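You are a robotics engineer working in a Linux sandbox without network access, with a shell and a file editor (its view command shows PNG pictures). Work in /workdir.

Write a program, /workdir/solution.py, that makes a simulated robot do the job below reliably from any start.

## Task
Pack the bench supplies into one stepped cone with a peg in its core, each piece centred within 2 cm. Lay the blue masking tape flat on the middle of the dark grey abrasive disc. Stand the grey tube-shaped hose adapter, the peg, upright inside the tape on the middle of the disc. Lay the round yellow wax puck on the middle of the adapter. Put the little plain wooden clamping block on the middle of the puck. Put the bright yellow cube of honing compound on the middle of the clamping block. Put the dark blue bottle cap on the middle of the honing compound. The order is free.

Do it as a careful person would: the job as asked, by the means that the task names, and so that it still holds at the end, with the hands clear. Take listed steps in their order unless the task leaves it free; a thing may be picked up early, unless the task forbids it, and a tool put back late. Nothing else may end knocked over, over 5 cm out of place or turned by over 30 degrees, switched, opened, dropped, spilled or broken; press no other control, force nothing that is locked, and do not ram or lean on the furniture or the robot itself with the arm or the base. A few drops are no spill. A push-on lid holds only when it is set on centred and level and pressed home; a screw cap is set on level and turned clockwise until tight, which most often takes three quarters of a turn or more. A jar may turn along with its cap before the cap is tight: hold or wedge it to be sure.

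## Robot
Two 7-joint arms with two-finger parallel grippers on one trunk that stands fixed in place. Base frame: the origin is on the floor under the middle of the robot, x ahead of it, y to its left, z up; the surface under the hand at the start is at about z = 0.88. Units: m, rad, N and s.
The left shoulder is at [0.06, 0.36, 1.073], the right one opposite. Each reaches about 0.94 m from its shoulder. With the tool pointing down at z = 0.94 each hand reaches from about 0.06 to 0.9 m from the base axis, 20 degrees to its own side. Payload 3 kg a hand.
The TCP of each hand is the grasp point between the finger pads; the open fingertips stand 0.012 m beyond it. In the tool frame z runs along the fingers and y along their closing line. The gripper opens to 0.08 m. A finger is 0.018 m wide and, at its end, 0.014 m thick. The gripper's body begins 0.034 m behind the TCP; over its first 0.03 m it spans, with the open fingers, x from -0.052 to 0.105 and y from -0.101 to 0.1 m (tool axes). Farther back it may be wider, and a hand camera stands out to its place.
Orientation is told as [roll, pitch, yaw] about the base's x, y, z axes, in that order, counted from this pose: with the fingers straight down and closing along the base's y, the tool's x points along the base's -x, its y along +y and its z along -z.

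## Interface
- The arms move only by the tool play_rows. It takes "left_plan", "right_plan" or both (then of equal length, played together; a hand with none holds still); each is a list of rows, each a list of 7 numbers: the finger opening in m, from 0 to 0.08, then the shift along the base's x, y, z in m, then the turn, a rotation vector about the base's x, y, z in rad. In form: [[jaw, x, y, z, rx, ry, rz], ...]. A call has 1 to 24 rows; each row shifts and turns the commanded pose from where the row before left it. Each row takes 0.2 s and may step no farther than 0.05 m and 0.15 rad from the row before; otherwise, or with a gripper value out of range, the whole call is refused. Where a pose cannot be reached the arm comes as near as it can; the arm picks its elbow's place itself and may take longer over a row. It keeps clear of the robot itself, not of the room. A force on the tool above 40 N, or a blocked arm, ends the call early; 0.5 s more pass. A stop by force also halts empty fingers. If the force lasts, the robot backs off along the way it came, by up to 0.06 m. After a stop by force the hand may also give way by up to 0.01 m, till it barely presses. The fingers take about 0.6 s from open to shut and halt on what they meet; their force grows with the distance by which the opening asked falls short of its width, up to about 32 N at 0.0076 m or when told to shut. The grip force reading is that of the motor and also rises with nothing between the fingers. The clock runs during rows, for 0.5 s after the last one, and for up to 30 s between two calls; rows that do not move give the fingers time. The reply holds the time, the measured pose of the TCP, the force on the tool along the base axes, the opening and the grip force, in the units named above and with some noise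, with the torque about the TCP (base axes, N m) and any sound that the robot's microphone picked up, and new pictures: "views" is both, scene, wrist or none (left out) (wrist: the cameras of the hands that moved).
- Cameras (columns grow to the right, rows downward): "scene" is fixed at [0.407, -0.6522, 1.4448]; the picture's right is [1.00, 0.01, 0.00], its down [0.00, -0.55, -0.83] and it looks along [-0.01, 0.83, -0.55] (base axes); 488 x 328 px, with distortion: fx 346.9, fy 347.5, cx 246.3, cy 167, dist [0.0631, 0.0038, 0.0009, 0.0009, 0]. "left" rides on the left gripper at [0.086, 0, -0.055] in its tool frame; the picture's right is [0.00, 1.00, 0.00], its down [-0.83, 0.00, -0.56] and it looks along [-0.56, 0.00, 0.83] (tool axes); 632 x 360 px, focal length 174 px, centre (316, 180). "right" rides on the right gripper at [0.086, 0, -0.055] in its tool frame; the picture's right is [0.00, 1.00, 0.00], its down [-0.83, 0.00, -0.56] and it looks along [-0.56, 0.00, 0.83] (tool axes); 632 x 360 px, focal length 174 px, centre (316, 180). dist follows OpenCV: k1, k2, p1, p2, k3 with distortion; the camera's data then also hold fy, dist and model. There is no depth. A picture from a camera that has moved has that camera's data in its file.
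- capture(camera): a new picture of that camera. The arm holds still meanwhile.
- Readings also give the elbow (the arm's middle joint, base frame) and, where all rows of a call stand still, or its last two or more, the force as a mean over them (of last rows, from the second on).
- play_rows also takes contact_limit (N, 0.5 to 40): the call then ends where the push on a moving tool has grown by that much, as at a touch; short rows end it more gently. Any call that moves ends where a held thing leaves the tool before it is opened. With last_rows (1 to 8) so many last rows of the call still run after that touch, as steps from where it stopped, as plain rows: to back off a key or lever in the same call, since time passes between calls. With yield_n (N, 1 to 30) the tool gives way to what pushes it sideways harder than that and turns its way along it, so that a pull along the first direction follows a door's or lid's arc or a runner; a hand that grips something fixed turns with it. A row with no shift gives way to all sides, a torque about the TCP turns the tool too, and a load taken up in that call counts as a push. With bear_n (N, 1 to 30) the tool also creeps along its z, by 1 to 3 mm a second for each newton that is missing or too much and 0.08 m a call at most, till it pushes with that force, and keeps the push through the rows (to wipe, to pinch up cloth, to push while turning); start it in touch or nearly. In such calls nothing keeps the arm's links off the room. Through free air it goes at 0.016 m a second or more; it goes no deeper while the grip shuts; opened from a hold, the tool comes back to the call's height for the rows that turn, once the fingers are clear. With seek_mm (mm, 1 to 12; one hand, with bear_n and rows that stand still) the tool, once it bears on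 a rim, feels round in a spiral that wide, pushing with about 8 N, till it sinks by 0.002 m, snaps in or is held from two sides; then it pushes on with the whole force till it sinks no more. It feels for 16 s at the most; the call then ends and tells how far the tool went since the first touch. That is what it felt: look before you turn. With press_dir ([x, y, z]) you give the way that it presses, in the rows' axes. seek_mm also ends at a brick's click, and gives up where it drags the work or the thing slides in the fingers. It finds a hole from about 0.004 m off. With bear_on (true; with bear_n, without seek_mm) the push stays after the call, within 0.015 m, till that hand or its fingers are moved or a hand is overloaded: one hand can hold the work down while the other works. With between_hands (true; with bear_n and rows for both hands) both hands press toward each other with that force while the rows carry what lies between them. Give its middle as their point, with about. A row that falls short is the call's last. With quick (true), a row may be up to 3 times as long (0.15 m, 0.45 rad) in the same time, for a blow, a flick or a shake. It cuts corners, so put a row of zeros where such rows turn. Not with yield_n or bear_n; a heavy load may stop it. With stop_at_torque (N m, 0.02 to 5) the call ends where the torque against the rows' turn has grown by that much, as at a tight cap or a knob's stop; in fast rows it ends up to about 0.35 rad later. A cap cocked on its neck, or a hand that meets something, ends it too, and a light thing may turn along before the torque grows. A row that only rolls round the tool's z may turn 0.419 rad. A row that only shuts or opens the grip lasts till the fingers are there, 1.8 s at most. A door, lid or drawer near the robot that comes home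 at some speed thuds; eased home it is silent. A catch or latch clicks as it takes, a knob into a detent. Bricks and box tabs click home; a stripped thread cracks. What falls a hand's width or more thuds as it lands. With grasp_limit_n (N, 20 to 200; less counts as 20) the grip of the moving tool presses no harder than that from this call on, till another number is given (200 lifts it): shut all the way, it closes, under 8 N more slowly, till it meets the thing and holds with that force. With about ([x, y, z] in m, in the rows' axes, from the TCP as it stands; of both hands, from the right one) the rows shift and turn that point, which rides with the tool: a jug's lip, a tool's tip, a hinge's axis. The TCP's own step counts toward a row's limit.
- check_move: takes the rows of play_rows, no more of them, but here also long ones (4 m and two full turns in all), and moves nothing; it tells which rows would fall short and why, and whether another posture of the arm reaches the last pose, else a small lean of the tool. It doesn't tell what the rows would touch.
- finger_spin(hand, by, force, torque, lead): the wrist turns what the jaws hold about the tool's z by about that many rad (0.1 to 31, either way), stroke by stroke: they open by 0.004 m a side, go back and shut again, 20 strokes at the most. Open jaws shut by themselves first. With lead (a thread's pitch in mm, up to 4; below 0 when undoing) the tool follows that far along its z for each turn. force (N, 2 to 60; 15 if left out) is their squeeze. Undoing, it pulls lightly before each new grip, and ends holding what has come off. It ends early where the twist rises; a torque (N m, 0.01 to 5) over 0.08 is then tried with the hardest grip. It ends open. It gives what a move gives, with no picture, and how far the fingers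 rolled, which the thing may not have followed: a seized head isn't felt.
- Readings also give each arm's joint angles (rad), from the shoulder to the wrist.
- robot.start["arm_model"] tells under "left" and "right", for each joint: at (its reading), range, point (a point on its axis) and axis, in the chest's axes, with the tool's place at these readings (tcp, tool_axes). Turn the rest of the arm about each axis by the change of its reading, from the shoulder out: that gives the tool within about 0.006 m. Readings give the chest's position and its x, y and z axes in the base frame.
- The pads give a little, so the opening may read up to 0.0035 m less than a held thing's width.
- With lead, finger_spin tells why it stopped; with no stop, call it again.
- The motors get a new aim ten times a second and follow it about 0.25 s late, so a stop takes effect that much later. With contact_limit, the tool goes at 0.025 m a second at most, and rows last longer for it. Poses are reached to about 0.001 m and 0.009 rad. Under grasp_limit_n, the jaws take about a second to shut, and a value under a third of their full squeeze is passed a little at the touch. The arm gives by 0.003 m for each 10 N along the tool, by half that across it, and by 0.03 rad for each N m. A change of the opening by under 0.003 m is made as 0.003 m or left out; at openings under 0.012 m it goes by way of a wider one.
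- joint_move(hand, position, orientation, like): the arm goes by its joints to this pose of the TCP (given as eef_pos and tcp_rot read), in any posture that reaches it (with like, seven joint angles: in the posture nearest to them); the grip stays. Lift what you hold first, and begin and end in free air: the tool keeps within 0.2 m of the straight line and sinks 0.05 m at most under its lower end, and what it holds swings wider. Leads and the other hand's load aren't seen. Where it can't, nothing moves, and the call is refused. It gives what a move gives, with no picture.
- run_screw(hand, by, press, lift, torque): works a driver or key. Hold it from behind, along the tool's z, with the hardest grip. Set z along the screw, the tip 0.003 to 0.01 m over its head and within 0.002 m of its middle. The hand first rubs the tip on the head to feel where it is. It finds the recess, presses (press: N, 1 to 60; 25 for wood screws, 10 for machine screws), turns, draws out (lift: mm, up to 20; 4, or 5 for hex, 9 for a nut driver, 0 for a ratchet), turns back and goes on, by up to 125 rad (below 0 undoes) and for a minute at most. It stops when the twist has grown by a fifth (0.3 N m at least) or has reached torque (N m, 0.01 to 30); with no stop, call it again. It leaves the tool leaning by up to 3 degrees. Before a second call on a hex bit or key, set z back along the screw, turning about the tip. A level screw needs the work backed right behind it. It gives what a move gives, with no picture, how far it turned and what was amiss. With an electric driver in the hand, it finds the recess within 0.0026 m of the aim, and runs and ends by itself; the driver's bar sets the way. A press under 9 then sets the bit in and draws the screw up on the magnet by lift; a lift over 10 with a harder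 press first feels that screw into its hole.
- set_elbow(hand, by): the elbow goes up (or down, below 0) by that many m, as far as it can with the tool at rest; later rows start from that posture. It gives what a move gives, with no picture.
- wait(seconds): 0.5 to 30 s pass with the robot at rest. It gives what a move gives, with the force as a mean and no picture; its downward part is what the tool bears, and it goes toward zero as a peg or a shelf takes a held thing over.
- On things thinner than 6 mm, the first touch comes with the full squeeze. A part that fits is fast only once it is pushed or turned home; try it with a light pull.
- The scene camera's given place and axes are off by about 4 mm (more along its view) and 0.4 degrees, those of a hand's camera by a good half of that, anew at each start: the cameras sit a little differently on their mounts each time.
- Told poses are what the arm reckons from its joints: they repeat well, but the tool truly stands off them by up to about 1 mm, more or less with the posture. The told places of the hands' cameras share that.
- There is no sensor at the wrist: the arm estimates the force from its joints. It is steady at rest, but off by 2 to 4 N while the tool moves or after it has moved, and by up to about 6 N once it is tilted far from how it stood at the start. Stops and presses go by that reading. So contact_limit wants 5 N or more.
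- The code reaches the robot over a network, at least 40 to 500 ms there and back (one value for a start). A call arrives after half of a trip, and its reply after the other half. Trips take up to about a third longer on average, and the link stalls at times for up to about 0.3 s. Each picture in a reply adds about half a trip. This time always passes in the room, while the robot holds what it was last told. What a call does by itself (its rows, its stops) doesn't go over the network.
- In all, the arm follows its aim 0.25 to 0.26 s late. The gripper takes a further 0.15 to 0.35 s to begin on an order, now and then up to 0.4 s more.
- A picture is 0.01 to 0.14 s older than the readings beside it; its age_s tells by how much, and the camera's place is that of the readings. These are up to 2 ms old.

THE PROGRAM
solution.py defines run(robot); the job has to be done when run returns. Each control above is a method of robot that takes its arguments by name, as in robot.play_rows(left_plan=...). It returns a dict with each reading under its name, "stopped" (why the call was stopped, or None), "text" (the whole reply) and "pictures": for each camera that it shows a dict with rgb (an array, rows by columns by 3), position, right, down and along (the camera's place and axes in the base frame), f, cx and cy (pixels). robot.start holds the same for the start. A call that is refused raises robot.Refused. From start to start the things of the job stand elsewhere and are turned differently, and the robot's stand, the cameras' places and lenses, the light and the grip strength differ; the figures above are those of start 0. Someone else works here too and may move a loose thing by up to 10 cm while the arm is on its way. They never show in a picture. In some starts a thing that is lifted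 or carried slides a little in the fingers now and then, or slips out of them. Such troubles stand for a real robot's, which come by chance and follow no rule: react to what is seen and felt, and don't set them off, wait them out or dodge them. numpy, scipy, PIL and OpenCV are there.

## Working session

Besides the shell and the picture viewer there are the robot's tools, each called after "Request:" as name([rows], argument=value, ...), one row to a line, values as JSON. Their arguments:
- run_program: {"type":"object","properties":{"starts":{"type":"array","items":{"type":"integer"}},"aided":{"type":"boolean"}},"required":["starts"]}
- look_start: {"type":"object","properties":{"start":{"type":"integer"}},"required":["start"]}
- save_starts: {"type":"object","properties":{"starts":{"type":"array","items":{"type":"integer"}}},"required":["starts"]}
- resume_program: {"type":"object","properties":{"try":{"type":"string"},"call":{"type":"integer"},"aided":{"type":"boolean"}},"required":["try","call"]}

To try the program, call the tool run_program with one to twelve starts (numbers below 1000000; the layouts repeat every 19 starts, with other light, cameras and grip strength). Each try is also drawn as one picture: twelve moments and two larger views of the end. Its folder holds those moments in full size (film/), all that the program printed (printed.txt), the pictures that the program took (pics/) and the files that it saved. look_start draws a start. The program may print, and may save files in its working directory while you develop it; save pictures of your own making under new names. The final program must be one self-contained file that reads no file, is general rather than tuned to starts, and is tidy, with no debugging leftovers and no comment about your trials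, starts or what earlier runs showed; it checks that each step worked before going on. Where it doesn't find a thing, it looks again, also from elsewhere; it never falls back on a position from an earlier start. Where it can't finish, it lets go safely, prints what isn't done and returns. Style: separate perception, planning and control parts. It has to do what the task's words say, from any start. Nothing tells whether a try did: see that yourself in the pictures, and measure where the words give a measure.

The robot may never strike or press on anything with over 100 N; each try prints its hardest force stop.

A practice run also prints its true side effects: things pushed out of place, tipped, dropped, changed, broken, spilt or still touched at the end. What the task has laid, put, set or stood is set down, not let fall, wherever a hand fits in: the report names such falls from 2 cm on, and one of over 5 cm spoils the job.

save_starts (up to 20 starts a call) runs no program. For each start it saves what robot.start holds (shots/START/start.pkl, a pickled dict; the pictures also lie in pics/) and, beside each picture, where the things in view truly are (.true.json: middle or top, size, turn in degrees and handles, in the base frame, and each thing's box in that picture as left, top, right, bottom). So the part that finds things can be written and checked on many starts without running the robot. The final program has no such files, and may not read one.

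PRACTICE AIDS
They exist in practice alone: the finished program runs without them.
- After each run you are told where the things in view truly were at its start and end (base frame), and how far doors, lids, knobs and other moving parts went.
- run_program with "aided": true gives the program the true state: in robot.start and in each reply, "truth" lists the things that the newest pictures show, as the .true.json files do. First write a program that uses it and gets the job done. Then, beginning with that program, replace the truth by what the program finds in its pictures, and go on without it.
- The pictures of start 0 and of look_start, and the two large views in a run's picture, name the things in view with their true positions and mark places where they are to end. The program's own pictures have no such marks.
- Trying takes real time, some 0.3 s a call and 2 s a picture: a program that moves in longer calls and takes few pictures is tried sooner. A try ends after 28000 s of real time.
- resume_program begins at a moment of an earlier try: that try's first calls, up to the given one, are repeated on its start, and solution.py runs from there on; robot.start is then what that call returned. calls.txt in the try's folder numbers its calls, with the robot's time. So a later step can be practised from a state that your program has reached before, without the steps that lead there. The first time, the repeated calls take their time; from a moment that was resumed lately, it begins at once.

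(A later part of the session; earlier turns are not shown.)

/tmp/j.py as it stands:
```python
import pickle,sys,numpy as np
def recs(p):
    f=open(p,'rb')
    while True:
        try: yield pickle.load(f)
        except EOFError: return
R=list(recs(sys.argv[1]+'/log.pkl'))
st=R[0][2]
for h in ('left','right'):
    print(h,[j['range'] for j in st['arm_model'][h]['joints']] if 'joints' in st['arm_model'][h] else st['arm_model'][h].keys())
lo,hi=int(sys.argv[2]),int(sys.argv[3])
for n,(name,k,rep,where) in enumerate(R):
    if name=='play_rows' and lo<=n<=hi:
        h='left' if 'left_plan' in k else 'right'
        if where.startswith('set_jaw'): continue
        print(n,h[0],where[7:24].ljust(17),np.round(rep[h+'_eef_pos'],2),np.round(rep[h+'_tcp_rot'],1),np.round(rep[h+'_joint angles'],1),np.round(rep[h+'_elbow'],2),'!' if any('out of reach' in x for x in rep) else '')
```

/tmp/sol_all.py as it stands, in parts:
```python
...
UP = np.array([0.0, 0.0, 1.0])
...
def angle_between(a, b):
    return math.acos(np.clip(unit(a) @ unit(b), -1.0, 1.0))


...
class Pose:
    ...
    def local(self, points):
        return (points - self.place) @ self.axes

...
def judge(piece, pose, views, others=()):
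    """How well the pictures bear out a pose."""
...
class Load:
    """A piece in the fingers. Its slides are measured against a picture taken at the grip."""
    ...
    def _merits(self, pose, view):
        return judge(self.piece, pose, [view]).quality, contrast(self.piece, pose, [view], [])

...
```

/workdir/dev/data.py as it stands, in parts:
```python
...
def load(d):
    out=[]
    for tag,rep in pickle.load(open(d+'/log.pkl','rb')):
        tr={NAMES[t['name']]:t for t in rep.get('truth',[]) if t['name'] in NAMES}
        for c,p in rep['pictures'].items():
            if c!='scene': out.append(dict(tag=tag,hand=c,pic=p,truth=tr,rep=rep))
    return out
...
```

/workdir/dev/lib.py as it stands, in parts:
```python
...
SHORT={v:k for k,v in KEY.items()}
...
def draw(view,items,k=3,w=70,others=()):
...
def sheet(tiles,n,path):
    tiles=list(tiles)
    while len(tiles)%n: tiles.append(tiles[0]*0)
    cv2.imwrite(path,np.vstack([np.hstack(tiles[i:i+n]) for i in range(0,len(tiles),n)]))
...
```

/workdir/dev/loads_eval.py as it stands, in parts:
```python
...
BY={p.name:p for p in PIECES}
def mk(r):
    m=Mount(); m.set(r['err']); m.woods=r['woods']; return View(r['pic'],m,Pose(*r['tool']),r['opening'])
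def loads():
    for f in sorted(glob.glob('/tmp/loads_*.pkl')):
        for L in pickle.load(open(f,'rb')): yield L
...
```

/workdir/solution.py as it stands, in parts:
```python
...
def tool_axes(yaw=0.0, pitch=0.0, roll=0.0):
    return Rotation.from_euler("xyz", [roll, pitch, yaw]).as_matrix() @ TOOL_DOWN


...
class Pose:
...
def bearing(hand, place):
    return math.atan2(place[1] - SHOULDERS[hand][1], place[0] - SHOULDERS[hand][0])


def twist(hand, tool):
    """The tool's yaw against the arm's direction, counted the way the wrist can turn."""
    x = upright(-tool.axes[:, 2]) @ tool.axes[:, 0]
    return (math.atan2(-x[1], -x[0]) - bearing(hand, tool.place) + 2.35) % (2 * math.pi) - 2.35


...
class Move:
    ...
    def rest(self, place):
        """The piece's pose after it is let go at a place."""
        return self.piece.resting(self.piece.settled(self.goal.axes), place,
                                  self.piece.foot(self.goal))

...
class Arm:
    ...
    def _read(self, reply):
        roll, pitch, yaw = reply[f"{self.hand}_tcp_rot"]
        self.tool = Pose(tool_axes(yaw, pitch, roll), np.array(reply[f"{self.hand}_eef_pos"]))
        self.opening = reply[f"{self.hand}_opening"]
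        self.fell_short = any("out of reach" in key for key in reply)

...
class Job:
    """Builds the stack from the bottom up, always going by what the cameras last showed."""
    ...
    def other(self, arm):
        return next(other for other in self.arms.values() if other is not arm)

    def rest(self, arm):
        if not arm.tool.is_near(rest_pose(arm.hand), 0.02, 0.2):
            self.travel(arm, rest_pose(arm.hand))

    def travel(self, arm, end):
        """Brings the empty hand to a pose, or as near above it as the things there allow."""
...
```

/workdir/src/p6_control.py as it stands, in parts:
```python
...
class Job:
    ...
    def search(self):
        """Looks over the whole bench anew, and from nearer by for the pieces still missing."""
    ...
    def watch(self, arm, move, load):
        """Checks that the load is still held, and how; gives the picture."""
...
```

```bash
cd /workdir && python3 /tmp/j.py runs/020_start61 185 232 | tail -22; python3 /tmp/j.py runs/021_start61 1 60 | tail -18
```

```text
185 r d<follow<travel   [ 0.32 -0.46  1.1 ] [-0.1 -0.1  0.5] [-0.2 -1.1 -0.2  2.9 -0.2  1.2 -0.7] [-0.17 -0.34  1.3 ] 
186 r d<follow<travel   [ 0.32 -0.57  1.1 ] [ 0. -0. -0.] [-0.3 -0.7 -0.3  2.6 -0.2  1.2 -0.5] [-0.09 -0.33  1.36] 
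188 l d<follow<travel   [0.43 0.02 1.13] [ 0.   0.9 -0.4] [0.4 0.5 0.4 1.3 0.1 2.3 0.4] [0.25 0.25 1.31] 
189 l d<set_jaw<take    [0.43 0.02 1.13] [ 0.   0.9 -0.4] [0.4 0.5 0.4 1.3 0.1 2.3 0.4] [0.25 0.25 1.31] 
191 l d<follow<reach_ro [0.42 0.02 1.06] [ 0.   0.9 -0.4] [0.4 0.5 0.4 1.5 0.1 2.1 0.4] [0.26 0.25 1.31] 
193 l d<follow<reach_ro [0.39 0.04 1.03] [-0.   0.9 -0.4] [0.3 0.4 0.4 1.7 0.1 1.9 0.3] [0.23 0.27 1.33] 
194 l d<set_jaw<take    [0.39 0.04 1.03] [-0.   0.9 -0.4] [0.3 0.4 0.4 1.7 0.1 1.9 0.3] [0.23 0.27 1.34] 
196 l d<follow<carry    [0.38 0.04 1.05] [ 0.  -0.6 -0.4] [ 0.3 -0.5  0.6  2.8  0.1  0.2  0.4] [-0.04  0.34  1.38] 
198 l d<follow<lower    [0.38 0.04 1.02] [ 0.  -0.6 -0.4] [ 0.2 -0.4  0.6  2.9  0.   0.1  0.4] [-0.03  0.33  1.39] 
199 l d<follow<lower    [0.38 0.04 1.02] [ 0.  -0.6 -0.4] [ 0.2 -0.4  0.7  2.9  0.   0.1  0.4] [-0.02  0.32  1.39] 
200 l d<set_jaw<withdra [0.38 0.04 1.02] [ 0.  -0.6 -0.4] [ 0.2 -0.4  0.7  2.9  0.   0.1  0.4] [-0.02  0.32  1.39] 
201 l d<follow<withdraw [0.35 0.05 1.09] [-0.  -0.6 -0.4] [ 0.4 -0.7  0.5  2.9  0.1  0.3  0.4] [-0.09  0.39  1.36] 
202 l d<set_jaw<withdra [0.35 0.05 1.09] [ 0.  -0.6 -0.4] [ 0.4 -0.7  0.5  2.9  0.1  0.3  0.4] [-0.09  0.39  1.36] 
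204 l d<follow<travel   [0.41 0.07 1.11] [-0.   0.  -2.3] [ 0.8 -0.3 -0.1  2.3 -0.   1.2 -1.6] [0.05 0.38 1.4 ] 
206 l d<follow<travel   [0.36 0.07 1.11] [ 0.   0.  -0.9] [ 0.6 -0.4  0.1  2.4  0.1  1.2 -0.2] [0.   0.39 1.39] 
208 l d<follow<travel   [0.35 0.02 1.11] [-0.   0.   0.5] [ 0.4 -0.4  0.4  2.3  0.2  1.2  1.2] [0.   0.35 1.39] 
210 l d<follow<travel   [0.4  0.   1.11] [ 0.  -0.   1.9] [-0.8 -1.   1.2  2.1  0.9  1.5  2.1] [-0.06  0.14  1.28] 
225 l d<follow<travel   [ 0.3  -0.28  1.04] [-0.   0.7  1.5] [-0.8 -0.9  1.7  2.   1.7  1.1  1.7] [-0.06  0.12  1.26] 
226 l d<set_jaw<take    [ 0.3  -0.28  1.04] [-0.   0.7  1.5] [-0.8 -0.9  1.7  2.   1.7  1.1  1.7] [-0.06  0.12  1.26] 
228 l d<follow<reach_ro [ 0.3  -0.28  0.93] [-0.   0.7  1.4] [-0.9 -1.   1.9  2.   2.   1.   1.5] [-0.06  0.09  1.22] 
230 l d<follow<reach_ro [ 0.3  -0.31  0.9 ] [0.  0.7 1.5] [-0.9 -1.1  1.9  1.9  2.   1.   1.5] [-0.05  0.08  1.19] 
231 l d<set_jaw<take    [ 0.3  -0.31  0.9 ] [0.  0.7 1.5] [-0.9 -1.1  1.9  1.9  2.   1.   1.5] [-0.05  0.08  1.19] Traceback (most recent call last):
  File "/tmp/j.py", line 7, in <module>
    R=list(recs(sys.argv[1]+'/log.pkl'))
  File "/tmp/j.py", line 3, in recs
    f=open(p,'rb')
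FileNotFoundError: [Errno 2] No such file or directory: 'runs/021_start61/log.pkl'
```

```bash
cd /workdir && cat src/p[0-9]*.py > solution.py && cat >> solution.py <<'EOF'

def run(robot):
    job = Job(robot)
    for hand, place in (('left', (0.45, 0.05, 1.12)), ('right', (0.55, -0.1, 1.12))):
        arm = job.arms[hand]; job.rest(job.other(arm)); place = np.array(place); b = bearing(hand, place)
        job.travel(arm, Pose(tool_axes(b), place))
        for sign in (-1, 1):
            rows = [[0.08, 0, 0, 0, 0, 0, sign * 0.2]] * 18
            print(hand, sign, robot.check_move(**{hand + '_plan': rows})['text'][:250].replace('\n', '|'))
        for k in range(6):
            r = robot.play_rows(**{hand + '_plan': [[0.08, 0, 0, 0, 0, 0, -0.125]] * 4}); arm._read(r)
            print('  twist %.2f' % twist(hand, arm.tool), r[hand + '_joint angles'], r['stopped'], [k for k in r if 'reach' in k])
        robot.play_rows(**{hand + '_plan': [[0.08, 0, 0, 0, 0, 0, 0.1]] * 20}); arm._read(robot.wait(seconds=0.5))
EOF
```

```text
(no output)
```

Request:
run_program(starts=[61], aided=true)

```text
start 61: the program ran to its end; ended at 50 s after 24 calls; force stops 0; side effects: none; picture: runs/022_start61/film.png
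truly, at the start (base frame, m): masking tape middle [0.451, 0.225, 0.892], turned -97.0 degrees; abrasive disc middle [0.382, 0.04, 0.884], turned -43.0 degrees; hose adapter middle [0.378, 0.473, 0.925], turned -7.0 degrees; beeswax puck middle [0.321, -0.19, 0.891], turned -162.0 degrees; clamping block middle [0.455, -0.169, 0.893], turned -26.0 degrees; honing compound middle [0.297, -0.32, 0.893], turned -96.0 degrees; lid middle [0.442, -0.23, 0.888], turned -90.0 degrees; worn carbide insert middle [0.579, 0.27, 0.954], turned -108.0 degrees; helical cutterhead middle [0.579, 0.28, 0.923], turned -90.0 degrees; walnut panel middle [0.571, -0.19, 0.889], turned -90.0 degrees; sanding block middle [0.546, -0.35, 0.895], turned -5.0 degrees; cutterhead cradle middle [0.579, 0.27, 0.903], turned -90.0 degrees; brass brush middle [0.661, 0.269, 0.889], turned -87.0 degrees; wax tin lid middle [0.466, -0.45, 0.916], turned -90.0 degrees; carbide insert middle [0.562, 0.07, 0.885], turned -90.0 degrees; carbide insert middle [0.586, 0.07, 0.885], turned -72.0 degrees
truly, at the end (base frame, m): masking tape middle [0.451, 0.225, 0.892], turned -97.0 degrees; abrasive disc middle [0.382, 0.04, 0.884], turned -43.0 degrees; hose adapter middle [0.378, 0.473, 0.925], turned -7.0 degrees; beeswax puck middle [0.321, -0.19, 0.891], turned -162.0 degrees; clamping block middle [0.455, -0.169, 0.893], turned -26.0 degrees; honing compound middle [0.297, -0.32, 0.893], turned -96.0 degrees; lid middle [0.442, -0.23, 0.888], turned -90.0 degrees; walnut panel middle [0.571, -0.19, 0.889], turned -90.0 degrees; carbide insert middle [0.562, 0.03, 0.885], turned -81.0 degrees; carbide insert middle [0.586, 0.03, 0.885], turned -63.0 degrees; insert tray middle [0.574, 0.05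, 0.888], turned -90.0 degrees; carbide insert middle [0.562, 0.07, 0.885], turned -90.0 degrees; carbide insert middle [0.586, 0.07, 0.885], turned -72.0 degrees; star wrench middle [0.69, 0.06, 0.889], turned -90.0 degrees; waterstone middle [0.574, 0.56, 0.898], turned -90.0 degrees; sanding block middle [0.546, -0.35, 0.895], turned -5.0 degrees
left -1 every row is in reach
left 1 left hand would fall short: row 16, 17, 18 (row 16: joint 2, 7 at its end (1 is at the shoulder); short by 0.001 m and 0.175 rad; another posture of the arm reaches the last pose)
  twist -0.50 [0.393, -0.209, 0.251, 1.998, 0.054, 1.346, -0.545] None []
  twist -1.00 [0.435, -0.208, 0.213, 1.997, 0.045, 1.347, -1.04] None []
  twist -1.50 [0.476, -0.206, 0.176, 1.997, 0.037, 1.347, -1.531] None []
  twist -2.00 [0.517, -0.204, 0.14, 1.998, 0.028, 1.346, -2.025] None []
  twist 3.78 [0.557, -0.204, 0.103, 1.998, 0.023, 1.346, -2.517] None []
  twist 3.28 [0.597, -0.204, 0.066, 2.0, 0.016, 1.344, -3.011] None []
right -1 right hand would fall short: row 15, 16, 17, 18 (row 15: joint 2, 7 at its end (1 is at the shoulder); short by 0.0 m and 0.105 rad; another posture of the arm reaches the last pose)
right 1 every row is in reach
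  twist -0.50 [0.264, -0.009, 0.227, 1.939, -0.003, 1.215, 0.506] None []
  twist -1.01 [0.26, -0.007, 0.229, 1.937, -0.003, 1.218, 1.007] None []
  twist -1.51 [0.258, -0.007, 0.23, 1.936, -0.002, 1.218, 1.51] None []
  twist -2.00 [0.255, -0.009, 0.232, 1.941, 0.007, 1.213, 1.998] None []
  twist 3.78 [-1.269, -0.798, 1.375, 1.885, 0.785, 1.494, 1.958] None []
  twist 3.38 [-1.7, -1.707, 0.883, 1.819, 1.545, 2.272, 2.072] None ['right hand out of reach, approached as far as the arm can']
```

```bash
cd /workdir && cat > /tmp/g.py <<'EOF'
import glob,re
for f in sorted(glob.glob('/workdir/runs/0[012]*/printed.txt')):
    L=open(f).read().split('\n'); 
    idx=[i for i,l in enumerate(L) if l.startswith('Taking the')]+[len(L)]
    for a,b in zip(idx,idx[1:]):
        if 'honing' not in L[a]: continue
        sj=[l for l in L[a:b] if 'set_jaw' in l and 'withdraw' not in l]
        if len(sj)<2: continue
        m=re.search(r' o ([0-9.]+)',sj[0]); o=float(m.group(1))
        if o>.0548:
            rot=re.findall(r'\[([^\]]*)\]',sj[1])
            ev=[l[:60] for l in L[a:b] if l.startswith(('Setback','The hon'))]
            print(f.split('/')[-2],o,rot[0],'|',rot[1],re.search(r' o ([0-9.]+)',sj[1]).group(1),ev)
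EOF
python3 /tmp/g.py
```

```text
006_start18 0.056 0.4181, 0.2282, 0.9053 | 0.002, -0.269, -2.414 0.0382 []
009_start22 0.0576 0.3858, -0.1274, 0.8966 | -0.001, -0.26, 0.797 0.0389 []
011_start24 0.0559 0.5564, -0.2822, 0.8958 | -0.002, -0.26, -1.841 0.0372 []
012_start28 0.0558 0.6234, -0.1226, 0.9047 | -0.001, 0.267, 0.197 0.0388 []
020_start61 0.0575 0.2973, -0.3118, 0.8977 | 0.009, 0.731, 1.459 0.0365 ['Setback: the honing compound slipped out of the fingers.']
020_start61 0.0563 0.2952, -0.3126, 0.8973 | 0.004, 0.737, 1.454 0.037 ['Setback: the honing compound slipped out of the fingers.', 'Setback: the hand was held up with the honing compound.']
020_start61 0.0565 0.308, -0.3168, 0.8979 | 0.0, 0.733, 1.494 0.0365 ['Setback: the honing compound slipped out of the fingers.']
020_start61 0.0565 0.3076, -0.316, 0.8978 | 0.0, 0.735, 1.477 0.0365 ['Setback: the honing compound slipped out of the fingers.']
020_start61 0.0563 0.304, -0.317, 0.8981 | 0.005, 0.73, 1.489 0.036 ['Setback: the honing compound slipped out of the fingers.']
020_start61 0.056 0.2981, -0.3161, 0.898 | 0.002, 0.736, 1.543 0.0362 ['Setback: the honing compound slipped out of the fingers.']
020_start61 0.0575 0.2991, -0.3162, 0.897 | 0.01, 0.733, 1.511 0.0367 ['The honing compound has slid in the fingers.', 'Setback: the honing compound slipped out of the fingers.']
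```

```bash
cd /workdir && n=$(grep -n "Taking the bottle cap" runs/020_start59/printed.txt | tail -1 | cut -d: -f1); sed -n "$n,\$p" runs/020_start59/printed.txt | grep -v "check\|look_from\|^$\|Looking from" | sed 's/_command<//; s/follow<//' | head -42 | cut -c1-185
```

```text
Taking the bottle cap to the stack.
   #337 t716.0 travel l n24 [0.3515, -0.1273, 1.0161] [0.155, 0.654, -2.058] F [1.4, 3.3, 0.3] o 0.0475  
   #338 t717.3 travel l n2 [0.3542, -0.1901, 1.0164] [0.005, 0.726, -2.302] F [0.8, 2.7, -0.1] o 0.0475  
   #339 t718.4 set_jaw<take l n1 [0.354, -0.1904, 1.0164] [0.011, 0.728, -2.299] F [0.6, 2.9, -0.3] o 0.0475  
      confirm bottle cap SEEN [ 0.3748 -0.1674  0.8948] q0.93
   #341 t721.9 reach_round l n6 [0.3537, -0.1904, 0.9286] [-0.002, 0.733, -2.309] F [0.8, 2.3, 0.8] o 0.0475  
      confirm bottle cap SEEN [ 0.375  -0.1676  0.8948] q1.00
   #343 t725.1 reach_round l n8 [0.3702, -0.1735, 0.9036] [-0.002, 0.731, -2.318] F [0.4, 2.6, 0.4] o 0.0475  
   #344 t726.7 set_jaw<take l n1 [0.3701, -0.1736, 0.9038] [-0.002, 0.731, -2.318] F [0.5, 2.6, 0.3] o 0.0286  
      truth lid [0.375, -0.168, 0.897] -43.0 91 [0.877, 0.916]
      confirm bottle cap SEEN [ 0.3753 -0.1686  0.8948] q0.76
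   #346 t729.6 carry l n5 [0.3978, -0.1449, 0.9268] [0.408, 0.649, -1.7] F [-0.1, 1.4, 0.6] o 0.0286  
      truth lid [0.403, -0.139, 0.92] -21.0 88 [0.899, 0.941]
   #348 t734.0 carry l n12 [0.4079, -0.0404, 0.9453] [0.779, -0.175, -0.565] F [1.9, 2.0, 2.0] o 0.0286  
      truth lid [0.413, -0.035, 0.938] 100.0 54 [0.92, 0.956]
   #350 t737.5 carry l n6 [0.4106, -0.0122, 1.0181] [0.7, -0.427, -0.29] F [1.4, 1.9, 0.9] o 0.0286  
      truth lid [0.415, -0.007, 1.011] 122.0 40 [0.995, 1.026]
   #352 t741.9 carry l n11 [0.419, 0.0646, 1.091] [-0.016, -0.839, 0.853] F [1.6, 4.0, 0.0] o 0.0286  
      truth lid [0.424, 0.07, 1.084] 161.0 1 [1.076, 1.092]
The bottle cap has slid in the fingers.
      confirm honing compound SEEN [0.4265 0.0707 1.0396] q1.00
      confirm clamping block SEEN [0.4238 0.0731 1.0136] q0.98
      confirm wax puck SEEN [0.4237 0.0739 0.9896] q1.00
   #354 t744.5 carry l n2 [0.4112, 0.0549, 1.0878] [-0.028, -0.743, 0.861] F [2.0, 3.0, 0.1] o 0.0286  
      truth lid [0.416, 0.059, 1.08] 161.0 6 [1.07, 1.09]
      confirm honing compound SEEN [0.4271 0.0711 1.0396] q0.99
      confirm clamping block SEEN [0.424  0.0734 1.0136] q0.99
      confirm wax puck SEEN [0.4239 0.0741 0.9896] q1.00
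      confirm hose adapter SEEN [0.4234 0.0705 0.9336] q0.79
      confirm masking tape SEEN [0.4235 0.072  0.9011] q0.98
   #356 t747.8 lower l n5 [0.4095, 0.0546, 1.0705] [-0.019, -0.737, 0.847] F [0.2, 3.0, 2.8] o 0.0286  
      truth lid [0.414, 0.059, 1.063] 161.0 6 [1.053, 1.073]
   #357 t749.5 lower l n18 [0.4094, 0.0545, 1.0705] [-0.017, -0.736, 0.847] F [1.0, 3.2, 2.1] o 0.0286 stopped in row 4 (left hand): the force on the tool changed by as much 
   #358 t751.3 lower l n18 [0.4094, 0.0544, 1.0705] [-0.017, -0.736, 0.847] F [1.0, 3.6, 1.9] o 0.0286 stopped in row 4 (left hand): the force on the tool changed by as much 
   #360 t753.9 set_jaw<withdraw l n1 [0.4101, 0.0557, 1.0703] [-0.017, -0.736, 0.847] F [0.5, 3.2, -0.6] o 0.0386  
      truth lid [0.27, -0.131, 0.687] 138.0 28 [0.672, 0.702]
   #361 t756.0 withdraw l n6 [0.3973, 0.0414, 1.1202] [-0.018, -0.735, 0.845] F [1.1, 3.3, -0.6] o 0.0386  
      truth lid [0.57, 0.259, 0.015] 48.0 90 [-0.001, 0.031]
   #362 t757.5 set_jaw<withdraw l n1 [0.3973, 0.0416, 1.1199] [-0.017, -0.736, 0.847] F [1.0, 3.4, -0.6] o 0.0475  
      truth lid [0.783, 0.493, 0.015] -133.0 90 [-0.006, 0.036]
      truth lid [0.832, 0.545, 0.015] 47.0 90 [-0.006, 0.035]
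      confirm bottle cap GONE [0.4248 0.0709 1.0606] q0.00
```

```bash
cd /workdir && cat dev/loads_data.py; nproc; free -g | head -2
```

```text
"""Replays aided runs with their own solution.py and saves each load's pictures with the true places."""
import sys,os,types,pickle,glob,io,contextlib,numpy as np
sys.path.insert(0,'/workdir/dev')
NAME={'masking tape':'masking tape','hose adapter':'hose adapter','wax puck':'beeswax puck','clamping block':'clamping block','honing compound':'honing compound','bottle cap':'lid'}
def load_log(d):
    out=[]
    with open(f'/workdir/runs/{d}/log.pkl','rb') as f:
        while True:
            try: out.append(pickle.load(f))
            except (EOFError,pickle.UnpicklingError): return out
class Stop(BaseException): pass
def collect(run):
    log=load_log(run); os.makedirs(f'/tmp/rp/{run}',exist_ok=True); os.chdir(f'/tmp/rp/{run}')
    S=types.ModuleType('S'); sys.modules['S']=S
    src=open(f'/workdir/runs/{run}/solution.py').read().replace("open('log.pkl', 'wb')","open('/dev/null', 'wb')").replace('_pickle.dump((name, k, rep, where), s.f)','0')
    exec(compile(src,'s','exec'),S.__dict__)
    class R:
        start=log[0][2]; i=0
        class Refused(Exception): pass
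        def __getattr__(s,name):
            def call(**k):
                R.i+=1
                if R.i>=len(log) or log[R.i][0]!=name: raise Stop
                return log[R.i][2]
            return call
    out=[]; li,lw=S.Load.__init__,S.Load.watch
    def rec(load,view):
        rep=log[R.i][2]; h=log[R.i][1]['camera']; t=[t for t in rep.get('truth') or [] if t['name']==NAME[load.piece.name]]
        op=[l[2][h+'_opening'] for l in log[:R.i] if l[0] in('play_rows','wait')][-1]
        return dict(call=R.i,pic=rep['pictures'][h],err=view.mount.error.copy(),woods=list(view.mount.woods),tool=(view.tool.axes,view.tool.place),opening=op,truth=t[0] if t else None)
    def i2(load,piece,pose,view):
        li(load,piece,pose,view); load.rec=dict(run=run,piece=piece.name,pose=(pose.axes,pose.place),views=[rec(load,view)]); out.append(load.rec)
    def w2(load,view): load.rec['views'].append(rec(load,view)); return lw(load,view)
    S.Load.__init__,S.Load.watch=i2,w2
    try:
        with contextlib.redirect_stdout(io.StringIO()): S.run(R())
    except Stop: pass
    pickle.dump(out,open(f'/tmp/loads_{run}.pkl','wb')); print(run,R.i,len(log),len(out),flush=True)
if __name__=='__main__':
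    import multiprocessing as mp
    with mp.Pool(2,maxtasksperchild=1) as P: P.map(collect,sys.argv[1:],1)
2
               total        used        free      shared  buff/cache   available
Mem:               3           0           3           0           0           3
```

```bash
cd /workdir && time OMP_NUM_THREADS=1 OPENBLAS_NUM_THREADS=1 python3 dev/loads_data.py 018_start43 018_start46 018_start53 018_start56 020_start36 020_start57 020_start58 020_start59 020_start61 020_start62
```

```text
018_start46 407 408 15
018_start43 494 495 17
018_start56 384 385 14
018_start53 428 429 14
020_start36 421 422 14
020_start57 442 443 15
020_start58 427 428 14
020_start59 492 493 14
020_start61 612 613 21
020_start62 407 408 15
real	9m25.149s
user	17m50.933s
sys	0m8.516s
```

```bash
cd /workdir && cat > /tmp/s.py <<'EOF'
import sys; sys.path.insert(0,'/workdir/dev')
from loads_eval import *
for L in loads():
    R=[r for r in L['views'] if r['truth']]
    for a,b in zip(R,R[1:]):
        ta,tb=Pose(*a['tool']),Pose(*b['tool'])
        d=tb.local(np.array(b['truth']['centre']))-ta.local(np.array(a['truth']['centre']))
        if np.linalg.norm(d)>.004:
            ang=lambda v:np.degrees(np.arctan2(v[0],v[2]))
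            print(L['run'],b['call'],L['piece'][:9],np.round(d*1e3).astype(int),'dir %.0f  gravity %.0f -> %.0f'%(ang(d),ang(-UP@ta.axes),ang(-UP@tb.axes)),'open %.4f'%b['opening'])
EOF
python3 /tmp/s.py
```

```text
012_start30 112 masking t [ 0 -1 12] dir 1  gravity 0 -> 0 open 0.0185
012_start30 184 hose adap [-2  0 12] dir -11  gravity -0 -> 0 open 0.0659
012_start30 205 wax puck [4 0 5] dir 36  gravity -21 -> 11 open 0.0699
012_start30 207 wax puck [4 0 4] dir 47  gravity 11 -> 47 open 0.0694
017_start41 87 wax puck [ 2  0 13] dir 7  gravity -0 -> -0 open 0.0732
017_start41 153 clamping  [-11   0  20] dir -29  gravity -54 -> 36 open 0.0395
017_start46 999 masking t [ 1 -1  8] dir 4  gravity 0 -> 0 open 0.0186
018_start53 65 hose adap [ 1 -1 12] dir 6  gravity 0 -> 0 open 0.0658
020_start61 63 hose adap [ 1  0 12] dir 3  gravity -0 -> -0 open 0.0655
020_start61 268 honing co [-4  0  5] dir -37  gravity -42 -> -42 open 0.0320
020_start61 420 honing co [-11   1  13] dir -38  gravity -42 -> -37 open 0.0235
```

```bash
cd /workdir && cat > dev/loads_abs.py <<'EOF'
import os; os.environ['OMP_NUM_THREADS']=os.environ['OPENBLAS_NUM_THREADS']='1'
import sys; sys.path.insert(0,'/workdir/dev')
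from loads_eval import *
cv2.setNumThreads(1)
def one(f):
  E=[];out=[]
  for L in pickle.load(open(f,'rb')):
    p=BY[L['piece']]; V=[mk(r) for r in L['views']]; ld=Load(p,Pose(*L['pose']),V[0])
    has=bool(L['views'][0]['truth'])
    b0=ld.in_tool.place.copy(); q0=judge(p,V[0].tool@ld.seen,[V[0]]).quality; last=0
    for r,v in zip(L['views'][1:],V[1:]):
        old=ld.in_tool; qo,so=ld._merits(v.tool@ld.seen,v)
        slid=ld.watch(v); qn,sn=ld._merits(v.tool@ld.seen,v) if slid else (qo,so)
        head='%s %d %s %s q0 %.2f old %.2f/%.2f new %.2f/%.2f'%(L['run'].replace('_start','-'),r['call'],SHORT[p],'SLID' if slid else '-   ',q0,qo,so,qn,sn)
        if has and r['truth']:
            t=v.tool.local(np.array(r['truth']['centre'])); e=ld.in_tool.place-t; n=np.linalg.norm(e); E.append((n,np.linalg.norm(b0-t)))
            if slid or (n>.0045 and last<=.0045): out.append('%s err %s -> %s'%(head,np.round((old.place-t)*1e3).astype(int),np.round(e*1e3).astype(int)))
            last=n
        elif not has and (slid or qn<.5): out.append('U %s est %s'%(head,np.round((ld.in_tool.place-b0)*1e3).astype(int)))
  return E,out
if __name__=='__main__':
    import multiprocessing as mp
    with mp.Pool(2) as P: res=P.map(one,sorted(glob.glob('/tmp/loads_*.pkl')),1)
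    for E,o in res: print('\n'.join(o)) if o else 0
    E=np.array([e for r in res for e in r[0]]); print(len(E),[(x,int((E[:,0]>x).sum()),int((E[:,1]>x).sum())) for x in (.002,.003,.004,.006,.01)])
EOF
time python3 dev/loads_abs.py > /tmp/before.txt; grep "^018\|^020" /tmp/before.txt; tail -1 /tmp/before.txt
```

```text
018-43 353 cap SLID q0 0.02 old 0.00/0.03 new 0.90/0.73 err [0 1 3] -> [-6  1  1]
018-43 380 cap SLID q0 0.74 old 0.27/0.36 new 0.94/0.70 err [-5  0  2] -> [-7  0  9]
018-43 439 cap SLID q0 0.08 old 0.24/0.39 new 0.92/0.87 err [-3  1  3] -> [-10   0   3]
018-46 278 cap -    q0 0.00 old 0.49/0.34 new 0.49/0.34 err [-3  1  6] -> [-3  1  6]
018-53 65 adapter SLID q0 0.91 old 0.36/0.43 new 1.00/0.85 err [  0   1 -12] -> [2 1 0]
018-56 138 block SLID q0 0.66 old 0.63/0.45 new 1.00/0.88 err [ 1 -3  0] -> [-1 -3 -3]
020-57 382 cap SLID q0 0.03 old 0.22/0.18 new 0.70/0.63 err [ 0  0 -2] -> [-9  0  1]
020-57 384 cap SLID q0 0.03 old 0.35/0.30 new 0.99/0.68 err [-9  0  1] -> [-7  0  2]
020-58 321 cap SLID q0 0.11 old 0.14/0.34 new 0.94/0.66 err [ 1 -1  2] -> [-7 -1  2]
020-58 323 cap SLID q0 0.11 old 0.52/0.69 new 0.86/0.97 err [-8 -1  2] -> [-5 -1  4]
020-59 353 cap SLID q0 0.76 old 0.21/0.58 new 0.60/0.72 err [-1  0  1] -> [-14   0   8]
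020-61 63 adapter SLID q0 1.00 old 0.43/0.51 new 0.92/0.84 err [  1   0 -12] -> [ 2  0 -1]
020-61 178 block SLID q0 0.72 old 0.76/0.60 new 0.97/0.89 err [1 0 1] -> [-2  0 -1]
020-61 268 compound -    q0 0.97 old 0.52/0.57 new 0.52/0.57 err [ 4 -1 -4] -> [ 4 -1 -4]
020-61 420 compound SLID q0 0.97 old 0.20/0.25 new 0.96/0.70 err [ 11  -1 -12] -> [-2  0  2]
020-61 527 cap SLID q0 0.65 old 0.55/0.57 new 0.99/0.76 err [ 1  0 -2] -> [-7  0  2]
020-62 352 cap SLID q0 0.97 old 0.54/0.44 new 0.75/0.59 err [-2  0  1] -> [-6  1  4]
807 [(0.002, 200, 201), (0.003, 77, 86), (0.004, 47, 56), (0.006, 33, 39), (0.01, 9, 20)]
real	1m3.986s
user	2m0.307s
sys	0m1.405s
```

```bash
cd /workdir && cat > /tmp/v.py <<'EOF'
import sys; sys.path.insert(0,'/workdir/dev')
from loads_eval import *
tiles=[]
want={('018_start43',353),('018_start43',380),('020_start57',382),('020_start58',321),('020_start59',353),('020_start61',527),('020_start62',352),('018_start46',278)}
for run,call in sorted(want):
  for L in pickle.load(open(f'/tmp/loads_{run}.pkl','rb')):
    calls=[r['call'] for r in L['views']]
    if call in calls:
        p=BY[L['piece']]; V=[mk(r) for r in L['views']]; ld=Load(p,Pose(*L['pose']),V[0]); first=ld.seen
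        i=calls.index(call)
        for v in V[1:i+1]: ld.watch(v)
        v=V[i]; r=L['views'][i]; t=r['truth']
        tiles+= [draw(V[0],[(p,V[0].tool@first)],k=4,w=40),draw(v,[(p,v.tool@first)],k=4,w=40),draw(v,[(p,v.tool@ld.seen)],k=4,w=40)]
        tilt=lambda s:int(np.degrees(angle_between((v.tool@s).axes[:,2],UP)))
        print(run,call,'tilt true',t['tilt'],'first',tilt(first),'new',tilt(ld.seen),np.round(first.place*1e3),np.round(v.tool.local(np.array(t['centre']))*1e3),np.round(ld.seen.place*1e3))
sheet(tiles,6,'dev/z.png')
EOF
python3 /tmp/v.py
```

```text
018_start43 353 tilt true 119 first 118 new 128 [ 0.  0. 12.] [ 0. -1.  9.] [-6.  0. 11.]
018_start43 380 tilt true 15 first 14 new 38 [-4. -0.  9.] [ 1. -0.  7.] [-6. -0. 16.]
018_start46 278 tilt true 61 first 119 new 119 [-0.  0. 14.] [ 3. -0.  8.] [-0.  0. 14.]
020_start57 382 tilt true 119 first 118 new 118 [-0.  0. 13.] [-0. -0. 15.] [-9. -0. 16.]
020_start58 321 tilt true 59 first 120 new 131 [-0. -0. 13.] [-1.  0. 12.] [-8. -0. 14.]
020_start59 353 tilt true 1 first 0 new 5 [-1.  0. 12.] [ 0. -0. 10.] [-14.  -0.  18.]
020_start61 527 tilt true 126 first 52 new 46 [ 0.  0. 13.] [-1.  0. 14.] [-7.  0. 16.]
020_start62 352 tilt true 55 first 53 new 71 [-1. -1.  8.] [ 0. -0.  7.] [-6.  0. 10.]
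```

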